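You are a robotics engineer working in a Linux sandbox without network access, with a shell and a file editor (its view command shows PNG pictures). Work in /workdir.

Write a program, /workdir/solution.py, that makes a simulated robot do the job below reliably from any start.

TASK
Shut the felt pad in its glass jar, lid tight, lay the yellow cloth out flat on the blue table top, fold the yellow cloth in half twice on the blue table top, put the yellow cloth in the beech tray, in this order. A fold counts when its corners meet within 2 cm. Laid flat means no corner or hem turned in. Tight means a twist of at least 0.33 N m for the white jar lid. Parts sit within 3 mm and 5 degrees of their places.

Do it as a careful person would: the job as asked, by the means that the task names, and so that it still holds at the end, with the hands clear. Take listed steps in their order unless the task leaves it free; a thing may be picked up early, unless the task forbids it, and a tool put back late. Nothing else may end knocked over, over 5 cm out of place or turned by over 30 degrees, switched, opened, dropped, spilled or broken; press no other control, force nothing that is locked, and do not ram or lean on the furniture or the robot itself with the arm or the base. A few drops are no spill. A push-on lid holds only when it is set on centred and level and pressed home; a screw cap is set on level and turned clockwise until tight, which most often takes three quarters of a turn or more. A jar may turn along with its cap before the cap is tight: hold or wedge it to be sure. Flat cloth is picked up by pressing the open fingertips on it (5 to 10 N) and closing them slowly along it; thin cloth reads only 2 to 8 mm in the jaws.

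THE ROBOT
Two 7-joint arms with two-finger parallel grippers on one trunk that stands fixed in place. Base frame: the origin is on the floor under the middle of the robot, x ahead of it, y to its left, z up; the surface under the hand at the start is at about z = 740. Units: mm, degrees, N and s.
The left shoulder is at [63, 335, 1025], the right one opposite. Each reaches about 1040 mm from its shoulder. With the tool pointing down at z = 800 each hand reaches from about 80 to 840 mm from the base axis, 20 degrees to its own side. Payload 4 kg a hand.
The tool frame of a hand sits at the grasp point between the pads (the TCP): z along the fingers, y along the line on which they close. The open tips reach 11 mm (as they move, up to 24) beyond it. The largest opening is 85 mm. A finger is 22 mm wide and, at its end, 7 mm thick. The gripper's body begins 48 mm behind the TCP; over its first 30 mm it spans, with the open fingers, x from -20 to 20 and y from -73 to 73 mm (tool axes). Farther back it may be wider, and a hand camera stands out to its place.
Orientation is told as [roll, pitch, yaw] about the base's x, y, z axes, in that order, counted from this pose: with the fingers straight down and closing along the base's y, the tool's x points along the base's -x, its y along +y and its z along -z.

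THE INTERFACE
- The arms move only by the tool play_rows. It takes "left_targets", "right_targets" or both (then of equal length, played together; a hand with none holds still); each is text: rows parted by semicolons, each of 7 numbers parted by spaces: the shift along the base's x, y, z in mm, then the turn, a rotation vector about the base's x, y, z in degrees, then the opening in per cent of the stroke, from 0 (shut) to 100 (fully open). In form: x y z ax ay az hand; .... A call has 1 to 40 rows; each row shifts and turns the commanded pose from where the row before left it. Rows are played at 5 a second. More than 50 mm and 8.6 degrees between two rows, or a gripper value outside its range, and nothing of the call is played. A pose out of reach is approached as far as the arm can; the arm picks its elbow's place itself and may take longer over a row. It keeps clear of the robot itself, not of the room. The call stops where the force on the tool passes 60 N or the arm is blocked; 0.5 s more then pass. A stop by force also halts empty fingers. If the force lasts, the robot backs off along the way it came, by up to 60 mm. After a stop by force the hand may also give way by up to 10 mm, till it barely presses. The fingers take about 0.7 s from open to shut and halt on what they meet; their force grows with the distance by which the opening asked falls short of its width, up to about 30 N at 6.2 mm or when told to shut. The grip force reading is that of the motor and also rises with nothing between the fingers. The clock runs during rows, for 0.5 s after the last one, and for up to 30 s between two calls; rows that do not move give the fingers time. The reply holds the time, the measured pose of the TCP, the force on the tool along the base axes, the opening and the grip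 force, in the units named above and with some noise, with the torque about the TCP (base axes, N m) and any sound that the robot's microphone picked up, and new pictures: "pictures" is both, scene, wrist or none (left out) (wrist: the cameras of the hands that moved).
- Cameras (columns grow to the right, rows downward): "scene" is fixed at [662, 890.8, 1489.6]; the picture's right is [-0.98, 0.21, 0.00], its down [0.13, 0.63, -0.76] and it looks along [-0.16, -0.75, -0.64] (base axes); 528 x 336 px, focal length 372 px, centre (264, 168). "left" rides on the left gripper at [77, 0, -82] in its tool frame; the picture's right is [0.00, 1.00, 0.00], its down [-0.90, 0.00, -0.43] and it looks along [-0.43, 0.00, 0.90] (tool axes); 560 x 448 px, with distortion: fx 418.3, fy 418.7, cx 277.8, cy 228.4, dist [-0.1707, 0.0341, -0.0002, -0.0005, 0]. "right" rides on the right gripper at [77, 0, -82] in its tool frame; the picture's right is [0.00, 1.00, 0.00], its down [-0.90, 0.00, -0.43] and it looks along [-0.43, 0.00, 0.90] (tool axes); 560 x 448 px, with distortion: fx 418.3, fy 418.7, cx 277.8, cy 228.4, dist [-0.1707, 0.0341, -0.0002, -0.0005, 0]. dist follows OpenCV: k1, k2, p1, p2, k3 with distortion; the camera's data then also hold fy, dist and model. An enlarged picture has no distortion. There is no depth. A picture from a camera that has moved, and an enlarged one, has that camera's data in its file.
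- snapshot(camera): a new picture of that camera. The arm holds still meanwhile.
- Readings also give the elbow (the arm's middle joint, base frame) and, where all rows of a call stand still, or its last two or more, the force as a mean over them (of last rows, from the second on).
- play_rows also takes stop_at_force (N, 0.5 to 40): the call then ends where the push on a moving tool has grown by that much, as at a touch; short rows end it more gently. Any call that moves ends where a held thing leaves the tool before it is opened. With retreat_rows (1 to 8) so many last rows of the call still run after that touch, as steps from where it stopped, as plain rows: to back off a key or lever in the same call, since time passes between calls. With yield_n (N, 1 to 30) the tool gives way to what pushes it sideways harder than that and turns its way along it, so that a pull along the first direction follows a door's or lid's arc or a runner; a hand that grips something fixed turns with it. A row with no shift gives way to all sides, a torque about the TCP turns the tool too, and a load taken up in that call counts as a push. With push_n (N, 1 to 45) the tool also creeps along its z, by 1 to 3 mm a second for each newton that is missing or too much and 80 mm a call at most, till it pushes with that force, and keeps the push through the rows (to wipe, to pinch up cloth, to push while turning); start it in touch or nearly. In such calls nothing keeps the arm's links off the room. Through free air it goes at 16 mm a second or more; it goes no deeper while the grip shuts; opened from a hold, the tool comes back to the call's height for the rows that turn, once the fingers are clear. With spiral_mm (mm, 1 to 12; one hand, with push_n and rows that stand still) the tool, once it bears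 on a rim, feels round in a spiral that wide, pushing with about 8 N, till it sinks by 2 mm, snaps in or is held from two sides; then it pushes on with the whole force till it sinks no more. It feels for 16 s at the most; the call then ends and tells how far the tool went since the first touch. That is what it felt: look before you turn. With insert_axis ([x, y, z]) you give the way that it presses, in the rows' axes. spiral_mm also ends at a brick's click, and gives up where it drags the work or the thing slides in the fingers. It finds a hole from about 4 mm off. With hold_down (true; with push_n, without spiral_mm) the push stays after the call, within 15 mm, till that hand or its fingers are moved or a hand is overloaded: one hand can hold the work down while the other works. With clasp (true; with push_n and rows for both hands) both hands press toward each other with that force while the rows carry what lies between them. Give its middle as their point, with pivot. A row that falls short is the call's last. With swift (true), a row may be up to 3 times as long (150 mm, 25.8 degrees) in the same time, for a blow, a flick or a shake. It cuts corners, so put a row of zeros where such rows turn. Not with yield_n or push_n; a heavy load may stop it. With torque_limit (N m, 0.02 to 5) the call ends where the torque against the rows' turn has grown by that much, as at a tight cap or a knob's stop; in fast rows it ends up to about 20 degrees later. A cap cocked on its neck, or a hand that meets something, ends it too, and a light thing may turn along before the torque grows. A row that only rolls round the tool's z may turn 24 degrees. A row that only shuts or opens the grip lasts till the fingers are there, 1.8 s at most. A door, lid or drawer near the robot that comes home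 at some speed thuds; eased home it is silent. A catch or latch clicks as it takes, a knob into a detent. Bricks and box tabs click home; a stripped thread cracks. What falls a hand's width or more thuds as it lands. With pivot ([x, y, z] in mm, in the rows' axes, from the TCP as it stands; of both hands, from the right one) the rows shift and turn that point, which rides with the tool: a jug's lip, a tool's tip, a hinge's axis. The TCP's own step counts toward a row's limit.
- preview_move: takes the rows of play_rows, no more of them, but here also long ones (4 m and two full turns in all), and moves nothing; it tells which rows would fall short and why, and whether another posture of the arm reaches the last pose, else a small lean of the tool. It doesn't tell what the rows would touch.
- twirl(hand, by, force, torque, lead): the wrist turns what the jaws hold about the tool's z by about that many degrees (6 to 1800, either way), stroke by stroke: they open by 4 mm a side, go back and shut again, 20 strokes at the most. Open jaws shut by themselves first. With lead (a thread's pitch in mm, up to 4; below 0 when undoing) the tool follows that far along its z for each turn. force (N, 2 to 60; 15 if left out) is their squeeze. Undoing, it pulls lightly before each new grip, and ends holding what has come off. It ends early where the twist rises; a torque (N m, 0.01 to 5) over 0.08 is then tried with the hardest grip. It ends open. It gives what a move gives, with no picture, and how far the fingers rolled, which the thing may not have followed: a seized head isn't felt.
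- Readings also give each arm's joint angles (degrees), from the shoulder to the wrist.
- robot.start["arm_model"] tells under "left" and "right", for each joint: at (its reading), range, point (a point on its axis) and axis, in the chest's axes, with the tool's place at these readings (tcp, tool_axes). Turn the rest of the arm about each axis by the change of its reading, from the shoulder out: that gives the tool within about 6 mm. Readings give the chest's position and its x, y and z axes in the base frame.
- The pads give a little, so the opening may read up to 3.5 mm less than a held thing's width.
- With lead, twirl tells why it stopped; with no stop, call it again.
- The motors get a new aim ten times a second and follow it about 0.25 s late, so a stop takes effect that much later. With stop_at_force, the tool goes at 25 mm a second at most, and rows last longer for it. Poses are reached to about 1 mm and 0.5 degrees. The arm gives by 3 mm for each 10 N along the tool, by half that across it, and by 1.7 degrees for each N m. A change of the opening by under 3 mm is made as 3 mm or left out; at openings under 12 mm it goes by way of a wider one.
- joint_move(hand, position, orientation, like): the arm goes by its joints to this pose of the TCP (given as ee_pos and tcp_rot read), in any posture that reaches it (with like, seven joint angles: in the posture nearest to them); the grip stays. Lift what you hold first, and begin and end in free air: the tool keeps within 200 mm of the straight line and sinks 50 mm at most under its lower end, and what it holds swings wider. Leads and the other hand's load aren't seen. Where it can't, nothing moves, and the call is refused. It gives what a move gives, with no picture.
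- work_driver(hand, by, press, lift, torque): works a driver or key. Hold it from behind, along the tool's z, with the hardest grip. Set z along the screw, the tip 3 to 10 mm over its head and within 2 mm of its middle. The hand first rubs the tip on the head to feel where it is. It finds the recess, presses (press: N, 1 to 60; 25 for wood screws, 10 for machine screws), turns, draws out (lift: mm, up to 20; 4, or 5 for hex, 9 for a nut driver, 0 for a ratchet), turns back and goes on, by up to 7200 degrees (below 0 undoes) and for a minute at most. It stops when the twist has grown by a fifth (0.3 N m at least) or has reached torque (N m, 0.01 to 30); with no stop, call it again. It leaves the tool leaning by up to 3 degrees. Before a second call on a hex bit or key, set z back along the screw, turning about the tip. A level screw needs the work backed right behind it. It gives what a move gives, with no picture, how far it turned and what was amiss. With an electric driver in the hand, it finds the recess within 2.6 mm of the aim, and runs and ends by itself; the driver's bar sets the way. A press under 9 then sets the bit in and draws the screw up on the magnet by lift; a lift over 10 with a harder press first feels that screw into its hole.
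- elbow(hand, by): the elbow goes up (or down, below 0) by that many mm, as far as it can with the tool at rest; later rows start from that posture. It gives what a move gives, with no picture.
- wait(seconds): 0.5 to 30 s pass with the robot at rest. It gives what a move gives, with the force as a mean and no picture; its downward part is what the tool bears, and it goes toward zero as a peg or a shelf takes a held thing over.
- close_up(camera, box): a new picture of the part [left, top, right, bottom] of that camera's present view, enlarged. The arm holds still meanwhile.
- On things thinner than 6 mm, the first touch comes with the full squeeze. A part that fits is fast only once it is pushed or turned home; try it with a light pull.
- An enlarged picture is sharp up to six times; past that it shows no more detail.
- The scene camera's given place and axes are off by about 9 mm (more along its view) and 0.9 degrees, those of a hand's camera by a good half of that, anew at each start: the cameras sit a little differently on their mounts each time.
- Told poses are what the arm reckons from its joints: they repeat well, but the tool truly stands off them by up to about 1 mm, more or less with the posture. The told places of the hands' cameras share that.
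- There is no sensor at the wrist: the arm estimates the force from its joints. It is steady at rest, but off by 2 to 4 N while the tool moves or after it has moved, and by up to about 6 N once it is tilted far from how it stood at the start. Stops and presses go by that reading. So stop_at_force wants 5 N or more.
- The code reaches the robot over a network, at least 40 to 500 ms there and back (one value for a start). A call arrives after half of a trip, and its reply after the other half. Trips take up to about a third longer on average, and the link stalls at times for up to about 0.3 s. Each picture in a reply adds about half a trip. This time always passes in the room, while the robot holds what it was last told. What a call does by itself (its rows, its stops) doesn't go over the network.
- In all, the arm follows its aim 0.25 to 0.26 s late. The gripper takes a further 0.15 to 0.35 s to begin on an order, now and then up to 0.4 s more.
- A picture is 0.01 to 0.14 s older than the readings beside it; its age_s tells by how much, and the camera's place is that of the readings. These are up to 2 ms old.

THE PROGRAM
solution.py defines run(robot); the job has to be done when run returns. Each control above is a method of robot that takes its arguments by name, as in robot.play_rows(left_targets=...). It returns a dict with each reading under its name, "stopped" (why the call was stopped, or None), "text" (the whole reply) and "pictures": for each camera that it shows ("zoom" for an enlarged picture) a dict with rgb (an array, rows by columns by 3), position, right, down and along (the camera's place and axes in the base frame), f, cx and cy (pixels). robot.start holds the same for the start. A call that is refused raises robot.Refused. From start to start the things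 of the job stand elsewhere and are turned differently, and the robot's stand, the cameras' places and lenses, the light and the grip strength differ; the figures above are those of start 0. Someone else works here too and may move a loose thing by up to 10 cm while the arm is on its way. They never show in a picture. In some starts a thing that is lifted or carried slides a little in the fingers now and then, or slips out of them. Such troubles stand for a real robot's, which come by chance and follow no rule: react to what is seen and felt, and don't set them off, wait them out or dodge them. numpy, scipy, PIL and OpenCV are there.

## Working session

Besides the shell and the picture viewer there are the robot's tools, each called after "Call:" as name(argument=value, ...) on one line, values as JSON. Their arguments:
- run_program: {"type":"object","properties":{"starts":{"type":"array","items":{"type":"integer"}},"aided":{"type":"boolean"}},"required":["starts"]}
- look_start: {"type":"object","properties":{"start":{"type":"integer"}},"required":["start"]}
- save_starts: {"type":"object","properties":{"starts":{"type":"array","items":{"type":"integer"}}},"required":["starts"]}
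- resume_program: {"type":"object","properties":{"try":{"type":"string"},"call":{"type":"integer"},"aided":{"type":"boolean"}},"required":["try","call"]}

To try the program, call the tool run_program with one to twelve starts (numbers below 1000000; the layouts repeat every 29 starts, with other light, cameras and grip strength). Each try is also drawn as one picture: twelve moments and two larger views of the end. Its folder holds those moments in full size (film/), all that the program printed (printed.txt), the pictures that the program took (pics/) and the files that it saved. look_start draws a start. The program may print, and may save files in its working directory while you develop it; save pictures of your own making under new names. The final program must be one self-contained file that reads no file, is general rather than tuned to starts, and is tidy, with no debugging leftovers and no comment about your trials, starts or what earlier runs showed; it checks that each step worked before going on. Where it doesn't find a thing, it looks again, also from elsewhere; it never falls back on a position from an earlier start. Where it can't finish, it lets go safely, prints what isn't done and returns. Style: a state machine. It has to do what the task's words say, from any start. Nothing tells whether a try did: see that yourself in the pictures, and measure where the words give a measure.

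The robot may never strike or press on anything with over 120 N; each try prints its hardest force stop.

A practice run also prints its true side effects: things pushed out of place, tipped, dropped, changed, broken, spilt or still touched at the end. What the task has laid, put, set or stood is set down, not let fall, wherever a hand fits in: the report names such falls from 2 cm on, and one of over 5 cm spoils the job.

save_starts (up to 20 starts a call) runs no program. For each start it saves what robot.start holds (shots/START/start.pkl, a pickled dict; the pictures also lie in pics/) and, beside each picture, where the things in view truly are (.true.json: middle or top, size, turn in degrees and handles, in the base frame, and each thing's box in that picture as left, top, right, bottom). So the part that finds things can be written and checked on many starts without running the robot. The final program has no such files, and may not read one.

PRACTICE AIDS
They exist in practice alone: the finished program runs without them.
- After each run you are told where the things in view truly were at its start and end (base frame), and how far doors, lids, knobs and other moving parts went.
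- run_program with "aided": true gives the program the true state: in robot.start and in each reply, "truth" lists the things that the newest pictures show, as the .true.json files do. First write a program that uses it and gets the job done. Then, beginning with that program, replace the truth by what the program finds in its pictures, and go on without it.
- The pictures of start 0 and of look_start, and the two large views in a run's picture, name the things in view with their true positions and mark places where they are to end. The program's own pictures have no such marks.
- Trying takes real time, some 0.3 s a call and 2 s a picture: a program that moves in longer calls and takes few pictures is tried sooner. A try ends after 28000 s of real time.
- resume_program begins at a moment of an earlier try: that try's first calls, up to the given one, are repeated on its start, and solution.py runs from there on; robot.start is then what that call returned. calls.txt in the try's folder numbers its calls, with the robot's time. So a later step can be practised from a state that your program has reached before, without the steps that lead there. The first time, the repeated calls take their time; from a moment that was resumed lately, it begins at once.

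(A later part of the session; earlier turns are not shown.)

```bash
cd /workdir && python tools/sum.py 068 | sed -E 's/<search.*<park [0-9]+>//; s/x{6,}/x+/g' | cut -c1-1100; cat tools/sum.py
```

```text
068 118  <flatte 289> 0.26 [188S t16 w90] >288 0.69xx [290 t-60f w90] 0.66 [260 t-17f w90] 0.69 [306S t-91W w-180] >306x 0.99 SW1 0.98 [327S t-90W w90] >320 0.94 SW2 0.96xx [356S t-91W w90] >355xxxxx !flatten: joint_move was refused: it found no way there; noth!xxx 0.97 SW2 0.98 [328S t-0W w90] >334 0.97 SW2 0.97 [349S t-3W w90] >356 0.93 SW3 0.98 [319S t84W w0] >322x 0.96 SW2 0.90 [312S t-7W w90] >329 0.94 SW2
068 119  <flatte 457> 0.21 [204S t13f w90] >265 0.41 [232 t-59f w90] 0.40 [161 t49f w90] 0.52 [171 t88 w90] 0.82 [318S t89W w90] >329 0.92 SW1 1.00xx [351S t-87W w-180] >350x 0.92 SW1 0.92 [355S t-87W w90] >354 0.88 [350S t-95W w-180] >350x 0.85 [355S t-90W w90] >349 0.85 [348S t-92W w-180] >349x 1.00F [FOLD 328 t-1 w90] <second 1125> 0.50(est 5 true 4,126) [FOLD 161 t22 w22] <stow 1189> 0.25(est 9 true max 15) [STOW right -27] !stow: stopped in row 20 (right hand): the force on the tool ! 0.21(est 110 true max 14) <unfold 1248> [0 t12 w-180] <flatte 1283>
068 120  <flatte 245> 0.24 [125S t-10 w-180] >275 0.41 [344S t-86W w90] >373 0.46 [288 t52 w0] 0.86xxxx [293 t5 w-180] 0.92 SW2 0.90 [294 t85 w0] 0.88 [334S t-2W w-180] >334 1.01x+ [337S t-1W w-180] >338 1.00F [FOLD 333 t-89 w90] <second 782> 0.50(est 17 true 2,16) <unfold 788> [298S t-85W w-180] >297 <flatte 854>xx 0.58 [315S t-2W w-180] >329 0.97 SW1 1.01F [FOLD 331 t-90 w90] <second 1005> 0.50(est 31 true 29,39) <unfold 1011> [295S t-88W w-180] >304 <flatte 1075> 0.98 [310S t4W w-180] >315 0.97 SW1
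068 122  <flatte 280> 0.26 [100S t3f w90] >104 0.35 [135 t-33f w90] 0.53 [207 t83 w90] 0.64 [316S t96W w90] >317 1.00 SW1 0.99F [FOLD 330 t1 w90] <second 589> 0.50(est 4 true 4,11) [FOLD 160 t-0 w0] <stow 660> 0.25(est 11 true max 21) [STOW right 14] <check 705> 0.26(est 21 true max 28) <unfold 708> [0 t-3 w-180] <flatte 752> 0.32 [303S t7W w90] >321 0.48 [261 t-56f w90] 0.62 [274 t-1 w90] 0.74 [293 t16f w90] 0.69 [273 t-0f w90] 0.64 [271 t2f w90] 0.63 [270 t-3f w90] 0.68 [0 t83 w-180]
068 126  <flatte 225> 0.26 [206S t-59 w-180] >346 0.46 [157 t15f w-180] 0.56 [154S t-7f w-180] >198 0.60 [0 t73 w-180] 0.38 [284S t-73W w-180] >294 0.70 [343S t12W w0] >345 0.99 SW1 1.00 [353S t-4W w0] >359 0.96 SW1 0.99 [352S t-1W w0] >355 0.96 SW1 0.96 [352S t1W w0] >360 0.95 SW1 0.96 [297S t85W w0] >306 1.00 SW1 0.94 [0 t5f w-180] 0.43 [297S t-58W w-180] >371 0.95 SW1 0.94 [0 t19f w-180] 0.35 [286 t-78 w-180] LOST
068 127  <flatte 230> 0.21xx [183S t-59 w-180] >366 0.42x+ [312S t-24W w0] >337 0.79xxxx [309S t2W w0] >330 0.86xxxxx [342S t2W w0] >362 0.82 [287S t-4W w0] >329 0.74 [295S t-59W w90] >314 0.84xxxx [327S t89W w0] >333 1.00 SW2 1.01F [FOLD 354 t-88 w90] <second 826> !second_fold: stopped in row 2 (right hand): the arm was bloc! !second_fold: stopped in row 2 (right hand): the arm was bloc! 0.50(est 4 true 13,20) [FOLD 147 t5 w0] <stow 936> 0.31(est 132 true max 131) <unfold 945> [0 t45 w-180] <flatte 984> 0.51 [301S t-1W w90] >325 0.51 [138 t-4f w90] 0.32 [183S t28 w0] >199
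068 131  <flatte 262> 0.19 [96S t7f w-180] >257 0.33 [231 t-20f w-180] 0.40 [224S t87W w0] >244 0.81 [304S t2W w0] >312 0.74 [271 t-6f w-180] !flatten: the fingers caught no cloth! 0.74 [286 t-7f w-180] 0.56 [257S t1W w-180] >280 0.57 [0 t73 w-180] 0.39 [232 t-65 w-180] 0.42 [265 t-12f w-180] 0.38 [223 t-44f w-180] 0.42 [286S t-29W w0] >339 0.54 [167 t-63 w-180] 0.68 [121S t-7f w-180] >132 0.52 [219 t-92f w-180]
068 132  <flatte 243> 0.23 [149S t-33 w-180] >214 0.28 [153 t-45f w-180] 0.54 [169 t-86 w-180] 0.71 [280 t2f w-180] 0.70 [289S t-1W w0] !flatten: the fingers caught no cloth! 0.69 [294S t-2W w0] >294 0.88 [307S t2W w0] >323 0.90 SW1 0.90 [316S t4W w0] >319 0.90 SW2 0.91 [316S t0W w0] >316 0.91 SW1 1.01 [353S t3W w0] >358 1.00 SW1 1.01F [FOLD 352 t92 w90] <second 1104> 0.52(est 36 true 13,33) <unfold 1111> [308S t87W w0] >307 <flatte 1185>
068 135  <flatte 297> 0.21 [144S t47f w90] >233 0.51x+ [273 t44f w90] 0.61 [337S t112W w0] >355x 1.00 SW2 1.00x+ [312S t0W w90] >307 0.93 SW1x 0.96x+ [326S t86W w0] >332x 0.97xx [335S t89W w90] >334 1.00 SW1x 1.01Fx [FOLD 333 t0 w90] <second 836> 0.51(est 1 true 1,3) [FOLD 156 t-0 w-180] <stow 900> 0.27(est 40 true max 38) <unfold 909> [0 t-66 w-180] <flatte 949> 0.32xx [303S t-99W w-180] >356x 0.48x+ [151 t72f w90] 0.34 [249S t-26 w90] >313 0.54x [322S t68W w0] >319x
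068 136  <flatte 247> 0.23 [130S t61 w90] >189 0.37 [239 t-58f w90] 0.47 [158 t-111 w90] 0.66 [326S t-87W w90] >331 1.00 SW1 1.01F [FOLD 332 t2 w90] <second 560> 0.50(est 4 true 1,6)x+ <unfold 573>x+ [0 t-91 w-180] <flatte 637> 0.29x+ [292S t75W w0] >361 0.41x+ [276 t-68 w90] !flatten: stopped in row 29 (right hand): the force on the to! 0.41x+ [254 t-68 w90] 0.77x+ [292 t85f w90] 0.76x+ [263 t10 w90] 0.65 [267 t-7f w90] 0.64 [272 t-1f w90] 0.67xxx [0 t-89 w-180]
068 138  <flatte 298> 0.21 [168S t-33f w0] >366 0.41 [270S t29W w-180] >286 0.80x [309 t1 w-180] 0.78xxxx [258S t74W w0]x+ !flatten: the cloth can't be laid at this span! 0.23 [210 t4 w0] 0.46 [311S t32W w-180] >334 1.00 SW1 1.00xxxx [332 t2W w-180] !flatten: the fingers caught no cloth! 0.98 SW1 0.98x+ [323 t4W w-180] 0.96 SW1 0.97 [328S t-6W w0] >333 1.02xx [334S t-1W w-180] >338 1.00xxxx [326S t3W w-180] >337 0.91 SW2 0.91 [313 t-0 w0] 0.93 SW2
068 140  <flatte 326> 0.26 [178S t-13 w-180] >250 0.46 [273 t-4 w-180] 0.51 [330S t7W w0] >341 0.99 SW2 1.00F [FOLD 353 t92 w90] <second 613> 0.50(est 32 true 17,31) <unfold 620> [319S t84W w0] >325 <flatte 687> 0.99 [349S t8W w0] >351 0.93 SW2 0.95 [352S t-1W w0] >358 0.94 [357S t-0W w0] >357 0.96 [361S t0W w0] LOST >361 0.97 [298S t89W w0] >297 0.93 SW1 0.94 [323S t-1W w0] >321
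import sys,glob,re,pickle,numpy as np
from scipy.spatial.distance import pdist
# compact story of the cloth part of each run
for d in sorted(sum([glob.glob(f'/workdir/runs/{a}*' if 'start' not in a else f'/workdir/runs/{a}') for a in sys.argv[1:]],[]),key=lambda d:int(d.split('start')[1])):
    out=[]; state=''
    for l in open(d+'/log.txt'):
        if l.startswith('STATE'):
            s=l.split()[1]
            if s!=state and s not in('begin','calibrate','stand_jar'): out.append(f"<{s[:6]} {float(l.split()[3][2:]):.0f}>")
            state=s
        elif 'LOOK' in l:
            m=re.search(r'share ([\d.]+).*flat (\w+).*miss (\S+)',l); t=re.search(r'q (\[\[.*\]\])',l)
            o=f"{float(m[1]):.2f}"+('F' if m[2]=='True' else '')
            if t and state!='flatten':
                q=np.array(eval(t[1]),float); D=np.sort(pdist(q))
                o+=f"(est {m[3]} true {D[0]:.0f},{D[1]:.0f})" if state=='second_fold' else f"(est {m[3]} true max {D[-1]:.0f})"
            out.append(o)
        elif 'PLAN' in l:
            m=re.search(r'fold (\w+) span (\d+)->([\d.]+) cost (\d+) turn (\S+)((?: flip)?(?: whole)?) way (\S+)',l)
            out.append(f"[{'FOLD ' if m[1]=='True' else ''}{m[2]}{'S' if float(m[3]) else ''} t{m[5]}{m[6].replace(' flip','f').replace(' whole','W')} w{m[7]}]")
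        elif 'STOW' in l: out.append('[STOW '+' '.join(re.findall(r"'(right|left)'",l))+' '+' '.join(re.findall(r"', (-?\d+)",l))+']')
        elif 'VERDICT' in l: out.append('=='+l.split()[-1]+'==')
        elif 'SWEEP' in l: out.append('SW'+l.split()[1])
        elif 'VARIANT' in l: out.append('{'+l.split()[1]+'}')
        elif 'STRETCH' in l: out.append('>'+l.split()[-1])
        elif 'PREVIEW' in l: out[-1:]=[out[-1]+'x'] if out else []
        elif 'PULL' in l: out.append('PULL' if 'True' in l else 'nopull')
        elif l.startswith('PRINT'): out.append('!'+l[6:].strip()[:60]+'!')
        elif 'left the tool' in l and out[-1]!='LOST': out.append('LOST')
        elif l.startswith('Traceback'): out.append('EXC')
    print(d.split('/')[-1][:3],d.split('start')[1],' '.join(out))
```

```bash
cd /workdir && cat tools/f4.py; cat tools/df.py; cat tools/lay.py; python tools/lay.py
```

```text
import re,sys,glob,numpy as np
# fold-2 and tow story: offsets of the corners
for d in sorted(sum([glob.glob(f'/workdir/runs/{a}*') for a in sys.argv[1:]],[])):
    st=''; out=[]; idx=None
    for l in open(d+'/log.txt'):
        if l.startswith('STATE'): st=l.split()[1]
        if l.startswith('PRINT') or 'Traceback' in l or 'Error' in l or l.startswith('END'): out.append('  '+l[:190].strip())
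        if st not in('second_fold','stow','check'): continue
        if 'PLAN' in l or 'STOW' in l: out.append('  '+l[:150].strip())
        elif (' now ' in l or 'LOOK' in l) and ' q [' in l:
            q=np.array(eval(re.search(r'q (\[\[.*\]\])',l)[1]),float); D=np.linalg.norm(q[:,None]-q,axis=2)
            if st=='second_fold' and 'LOOK' in l:
                a=0; b=int(np.argsort(D[0])[1]); c,e=[i for i in range(4) if i not in(a,b)]
                if abs(c-a)%2==0: c,e=e,c
                idx=[a,b,c,e] if q[a,2]+q[c,2]>=q[b,2]+q[e,2] else [b,a,e,c]
            head=l.split(' open ')[0].strip(); head=re.sub(r'whole \w+ flat \w+ ','',head).replace('TRUE','')
            Q=q[idx or [0,1,2,3]]
            out.append(f"    {head[:52]:52s} W-U1 {(Q[1]-Q[0]).astype(int)} W-U2 {(Q[3]-Q[2]).astype(int)}"+(f" U2-U1 {(Q[2]-Q[0]).astype(int)} z {int(Q[0,2])} max {D.max():.0f}" if D.max()<150 else f" lenU {D[idx[0],idx[2]]:.0f} W+{D[idx[1],idx[3]]-D[idx[0],idx[2]]:.0f}"))
    if out: print(d.split('/')[-1]); print('\n'.join(out))
# df.py run ... : enlarged views after whole lays, turned so that the held edge is at the top
exec(open('/workdir/tools/v0.py').read())
def ftile(r,way,name,W=int(os.environ.get('W',310)),span=450,gain=2.5):
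    v=View(r['zoom'],r['view']['mount'],r['view']['cast']); O=Outline(r['points']); c=Patch.around(O.points).centre
    q=np.array(r['truth']['yellow cloth']['own_corners']); U=-left_of(way)
    sc=span/W; uu,vv=np.meshgrid((np.arange(W)-W/2)*sc,(W/2-np.arange(W))*sc); xy=c+uu[...,None]*U+vv[...,None]*way
    im=v.sample(cv2.GaussianBlur(v.picture['rgb'],(0,0),0.7),xy,TOP+2); g=im[...,:2].mean(2); m=np.median(g[W//2-40:W//2+40,W//2-40:W//2+40])
    im=np.clip(150+(g-m)/m*150*gain,0,255).astype(np.uint8); im=cv2.cvtColor(im,cv2.COLOR_GRAY2BGR)
    px=lambda p:(int((p[:2]-c)@U/sc+W/2),int(W/2-(p[:2]-c)@way/sc))
    for p in q: cv2.circle(im,px(p),3,(0,0,255),1)
    cv2.putText(im,f"{name} {O.share:.3f} o{r['truth']['yellow cloth']['lies_open']}",(2,11),0,0.4,(0,255,255),1)
    return im
tiles=[]
for a in sys.argv[1:]:
    for d in sorted(glob.glob(f'/workdir/runs/{a}*')):
        R=pickle.load(open(f'{d}/rec.pkl','rb'))
        for i,r in enumerate(R):
            if r['kind']=='look' and i and R[i-1]['kind']=='plan' and not R[i-1]['fold'] and Outline(r['points']).share>0.85:
                P=R[i-1]; T=Table(*r['top']); before=Outline(R[i-2]['points']).share
                tiles.append(ftile(r,P['way'],f"{d.split('start')[1]} n{r['n']} w{wrap(bearing(P['way'])-bearing(T.u)):.0f} {P.get('variant','')} {before:.2f}>"))
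a,b=[int(x) for x in os.environ.get('R','0 30').split()]
print(len(tiles)); grid(tiles[a:b],int(os.environ.get('C',6)))
import sys
sys.argv=['x']; exec(open('/workdir/tools/pipe.py').read().split("def one(")[0])
L=layouts()
import json
LAY=json.load(open('/workdir/tools/layouts.json'))
for k in range(29):
    t=LAY[str(k)]['blue table top']
    if k not in L: print(k,'no state',t['top'],t['yaw']); continue
    job=make(L[k]); T=job.cell.top; Z=job.cloth.zone(); tr=job.cell.tray
    print(k,'centre',T.centre.round(),'v',round(bearing(T.v)),'zone u',(T.local(Z.centre)[0]+np.array([-1,1])*Z.half[0]).round(),'tray',T.local(tr.centre).round(),round(wrap(bearing(tr.u)-bearing(T.u))%90),'shoulders',T.local(SHOULDER['left']).round(),T.local(SHOULDER['right']).round(),'jar',[T.local(x).round() for x in job.cell.places.values()])
0 centre [596.  12.] v 0 zone u [-391.  135.] tray [319. -24.] 28 shoulders [-324. -532.] [ 346. -533.] jar [array([-459., -192.])]
1 centre [647. -89.] v 1 zone u [-394.  148.] tray [285. -84.] 0 shoulders [-430. -580.] [ 240. -587.] jar [array([-462., -160.])]
2 centre [700. -88.] v 0 zone u [-394.  136.] tray [312.  53.] 22 shoulders [-421. -639.] [ 249. -636.] jar [array([-462., -194.])]
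3 centre [ 701. -139.] v 0 zone u [-394.  162.] tray [315.  32.] 82 shoulders [-474. -638.] [ 196. -638.] jar [array([-462., -193.])]
4 centre [ 498. -490.] v -45 zone u [-387.  145.] tray [295.  67.] 84 shoulders [-275. -892.] [ 198. -417.] jar [array([-455., -188.])]
5 centre [604.  16.] v 0 zone u [-396.  138.] tray [320.  -8.] 63 shoulders [-319. -541.] [ 351. -541.] jar [array([-464.,  145.])]
6 centre [ 655. -138.] v 0 zone u [-401.  144.] tray [307. -23.] 13 shoulders [-470. -595.] [ 200. -591.] jar [array([-469., -197.])]
7 centre [500. -41.] v 0 zone u [-394.   71.] tray [215. -79.] 87 shoulders [-376. -437.] [ 294. -436.] jar [array([-462., -192.])]
8 centre [644. -42.] v 0 zone u [-401.   40.] tray [220.  50.] 25 shoulders [-381. -578.] [ 288. -584.] jar [array([-469., -197.])]
9 centre [551.  11.] v 0 zone u [-393.  127.] tray [300.  31.] 71 shoulders [-324. -488.] [ 346. -489.] jar [array([-461., -194.])]
10 centre [560. 505.] v 45 zone u [-402.   56.] tray [242.  -1.] 59 shoulders [-231. -471.] [ 243. -945.] jar [array([-470., -197.])]
11 centre [ 435. -559.] v -45 zone u [-398.  115.] tray [282. -69.] 15 shoulders [-371. -894.] [ 104. -421.] jar [array([-466., -195.])]
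12 centre [705. -32.] v 0 zone u [-401.  138.] tray [313. -13.] 21 shoulders [-369. -641.] [ 301. -643.] jar [array([-469., -200.])]
13 centre [653. -82.] v 0 zone u [-390.   61.] tray [218.  37.] 80 shoulders [-416. -590.] [ 254. -590.] jar [array([-458., -196.])]
14 centre [697.   3.] v 0 zone u [-393.  144.] tray [293.  35.] 6 shoulders [-337. -632.] [ 333. -637.] jar [array([-461., -197.])]
15 centre [590. 471.] v 45 zone u [-390.  117.] tray [277.  54.] 79 shoulders [-276. -469.] [ 198. -942.] jar [array([-458., -189.])]
16 centre [593. 478.] v 45 zone u [-393.   95.] tray [254. -18.] 79 shoulders [-277. -474.] [ 193. -952.] jar [array([-461., -192.])]
17 centre [648.  16.] v 0 zone u [-402.   62.] tray [224. -23.] 12 shoulders [-316. -587.] [ 354. -584.] jar [array([-470., -197.])]
18 centre [703. -40.] v 0 zone u [-394.   63.] tray [251. -31.] 34 shoulders [-377. -639.] [ 293. -641.] jar [array([-462., -195.])]
19 centre [500. -38.] v 0 zone u [-393.   58.] tray [227. -21.] 16 shoulders [-374. -436.] [ 296. -437.] jar [array([-461.,  167.])]
20 centre [496. -42.] v 0 zone u [-391.  143.] tray [287.  65.] 87 shoulders [-377. -434.] [ 293. -433.] jar [array([-459.,  169.])]
21 centre [503. -47.] v 0 zone u [-409.  123.] tray [278.   9.] 81 shoulders [-383. -439.] [ 287. -441.] jar [array([-477.,  178.])]
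22 centre [ 575. -560.] v -45 zone u [-394.   42.] tray [206. -40.] 13 shoulders [-273. -994.] [ 202. -521.] jar [array([-462., -193.])]
23 centre [649. -84.] v -1 zone u [-393.   56.] tray [222. -27.] 76 shoulders [-414. -590.] [ 256. -584.] jar [array([-461., -195.])]
24 centre [630. 432.] v 45 zone u [-392.   41.] tray [200.   3.] 79 shoulders [-333. -469.] [ 141. -944.] jar [array([-460., -192.])]
25 centre [604. -34.] v 0 zone u [-406.   78.] tray [266.  11.] 56 shoulders [-373. -539.] [ 297. -543.] jar [array([-474., -196.])]
26 centre [650. -92.] v 0 zone u [-395.  132.] tray [305.  31.] 71 shoulders [-427. -587.] [ 243. -587.] jar [array([-463., -196.])]
27 centre [597. -34.] v 0 zone u [-398.  177.] tray [339.  20.] 12 shoulders [-367. -536.] [ 303. -533.] jar [array([-466.,  163.])]
28 no state [700.0, 10.0, 740.0] 90.0
```

```bash
cd /workdir && cat tools/show.py tools/v0.py src/exp16.py; python tools/show.py 068_start122:8:20 068_start131:0:14
```

```text
# show.py run[:from[:to]] ... : top views of the looks with the plans
exec(open('/workdir/tools/v0.py').read())
def tile(r,plan,name,W=int(os.environ.get('W',300))):
    T=Table(*r['top']); v=View(r['view']['picture'],r['view']['mount'],r['view']['cast'])
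    sc=560/W; O=Outline(r['points']); c=T.point(T.local(O.middle)[0],0); H=int(520/sc)
    uu,vv=np.meshgrid((np.arange(W)-W/2)*sc,(H/2-np.arange(H))*sc); xy=c+uu[...,None]*T.u+vv[...,None]*T.v
    im=np.clip(v.sample(v.picture['rgb'],xy,TOP+2)*1.35,0,255).astype(np.uint8)[:,:,::-1].copy()
    px=lambda p:(int((p[:2]-c)@T.u/sc+W/2),int(H/2-(p[:2]-c)@T.v/sc))
    t=r['truth'].get('yellow cloth')
    if t:
        for p in np.array(t['own_corners']): cv2.circle(im,px(p),5,(0,0,255) if p[2]<748 else (255,0,255),1)
    if plan:
        for s,(p,cl) in plan['holds'].items():
            cv2.line(im,px(p-cl*(GATHER+25)),px(p+cl*(25-GATHER)),(255,255,255),1); cv2.putText(im,s[0],px(p),0,0.45,(0,255,0),1)
        cv2.arrowedLine(im,px(plan['edge']),px(plan['edge']+plan['way']*50),(255,255,0),1)
    cv2.putText(im,f"{name} n{r['n']} {O.share:.2f}"+(' S' if plan and plan['span'] else '')+(' F' if plan and plan['fold'] else ''),(2,12),0,0.42,(255,255,255),1)
    return im
if __name__=='__main__':
    tiles=[]
    for a in sys.argv[1:]:
        run,*rng=a.split(':'); R=pickle.load(open(f'/workdir/runs/{run}/rec.pkl','rb'))
        L=[(r,R[i+1] if i+1<len(R) and R[i+1]['kind']=='plan' else None) for i,r in enumerate(R) if r['kind']=='look']
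        L=L[int(rng[0]) if rng and rng[0] else 0:int(rng[1]) if len(rng)>1 else None]
        tiles+=[tile(r,p,run.split('start')[1]) for r,p in L]
    grid(tiles,int(os.environ.get('C',5)))
import pickle,json,glob,os,sys,numpy as np,cv2
for f in os.environ.get('SRC','a_base.py b_view.py c_shape.py d_plan.py').split(): exec(open('/workdir/src/'+f).read())
np.set_printoptions(precision=2, suppress=True, linewidth=200)
def pic(f):
    p=json.load(open(f[:-4]+'.json')); p['rgb']=cv2.imread(f)[:,:,::-1].copy(); return p
def truth(s):
    T={}
    for f in glob.glob(f'/workdir/shots/{s}/pics/*.true.json'):
        for t in json.load(open(f))['things']: T[t['name']]=t
    return T
LAY=json.load(open('/workdir/tools/layouts.json'))
def view(f,mount=np.zeros(6)):
    p=pic(f); c=View(p).colour_cast(); return View(p,mount,cast=c if c is not None else (0,0))
def ttable(s):
    t=LAY[str(s%29)]['blue table top']; u=ray(t['yaw']); c=np.array(t['top'][:2],float)
    return Table(c,u if left_of(u)@c>0 else -u,np.array([492,229.]))
def old_looks():
    import re
    for f in sorted(glob.glob('/workdir/runs/01[45]_*/log.txt')):
        d=os.path.dirname(f); s=int(d.split('start')[-1])
        P=[f for f in sorted(glob.glob(d+'/pics/*_left.png')) if os.path.exists(f.replace('_left','_scene')) and not os.path.exists(f.replace('_left','_right'))]
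        M=re.findall(r'CLOTH (look\d|fold1) (\[\[.*\]\]) open ([\d.]+)',open(f).read())
        for p,m in zip(P,M): yield s,p,np.array(json.loads(m[1]),float),float(m[2]),m[0]
def draw(O,T,q=None,size=300,scale=2.0,marks=()):
    xy=Patch(O.middle,T.u,np.full(2,size*scale/2)).grid(scale)[:size,:size]
    im=O.view.sample(O.view.picture['rgb'],xy,TOP+2).astype(np.uint8)[::-1,:,::-1].copy()
    px=lambda p:(int((p[:2]-O.middle)@T.u/scale+size/2),int(size/2-(p[:2]-O.middle)@T.v/scale))
    for p in O.points[::3]: cv2.circle(im,px(p),0,(0,0,0),-1)
    if q is not None:
        for k,p in enumerate(q): cv2.circle(im,px(p),5,(0,0,255) if p[2]<747 else (255,0,255),1)
    return im,px
def grid(tiles,cols,out='/workdir/out/m.png'):
    tiles=list(tiles)
    while len(tiles)%cols: tiles.append(tiles[0]*0)
    cv2.imwrite(out,np.vstack([np.hstack(tiles[i:i+cols]) for i in range(0,len(tiles),cols)]))

STOP = lambda name, clock: False
def Q():
    SPY.snapshot(camera='scene'); return np.array(SPY.truth['yellow cloth']['own_corners'], float)
def main(robot):
    job, state = load_state(robot, '028_start3', 174); A = job.cell.arms; cell = job.cell; s = 'right'
    q = Q()
    for k, (W, tilt, inset, push, rows) in enumerate(TESTS):
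        y = q[:, 1].mean(); x = max((q[0][0] + q[1][0]) / 2, (q[2][0] + q[3][0]) / 2)
        def pose(gap, z): return Pose(at((x + inset, y), z), 0., (tilt, 0.)).carrying([-11. * np.sign(tilt), 0, tip_length(gap)])
        if not k: cell.travel({s: pose(W, TOP + 70.)}, W)
        A.go({s: [Step(pose(W, TOP + 30.), W, speed=150.), Step(pose(W, TOP + 10.), speed=150.)]}, tolerance=12.)
        A.play({s: [Step(rows=9)]}, push_n=push, insert_axis=DOWN)
        P0 = A.pose(s); d = P0.axes[:, 2] * (tip_length(W) - tip_length(14.))
        A.play({s: [Step(P0.shifted(d), 14., rows=rows, ramp=True), Step(rows=2)]}, push_n=push, insert_axis=DOWN)
        gap = A.gap(s); q1 = Q()
        r = SPY.close_up(camera=s, box=[170, 150, 390, 390])['pictures']['zoom']['rgb']; cv2.imwrite(f'my_{k}.png', r[:, :, ::-1])
        A.play({s: [Step(A.pose(s).shifted(-d), W + 4, rows=rows, ramp=True), Step(rows=2)]}, push_n=push, insert_axis=DOWN)
        q2 = Q()
        log('   now', (W, tilt, inset, push, rows), 'gap', gap, 'close dy', (q1 - q)[:, 1], 'dx', (q1 - q)[:, 0], 'open dy', (q2 - q1)[:, 1], 'U-W', (q2[0] - q2[3])[:2], (q2[1] - q2[2])[:2])
        A.play({s: [Step(A.pose(s).raised(25.), speed=150.)]}); q = q2
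TESTS = [(76, 48, 9, 8, 6), (76, 24, 11, 8, 6), (76, 48, 18, 8, 6), (76, 48, 12, 4, 6), (76, 48, 12, 15, 6), (76, 48, 12, 8, 2), (76, 0, 13, 8, 6), (76, 48, 12, 8, 14)]
```

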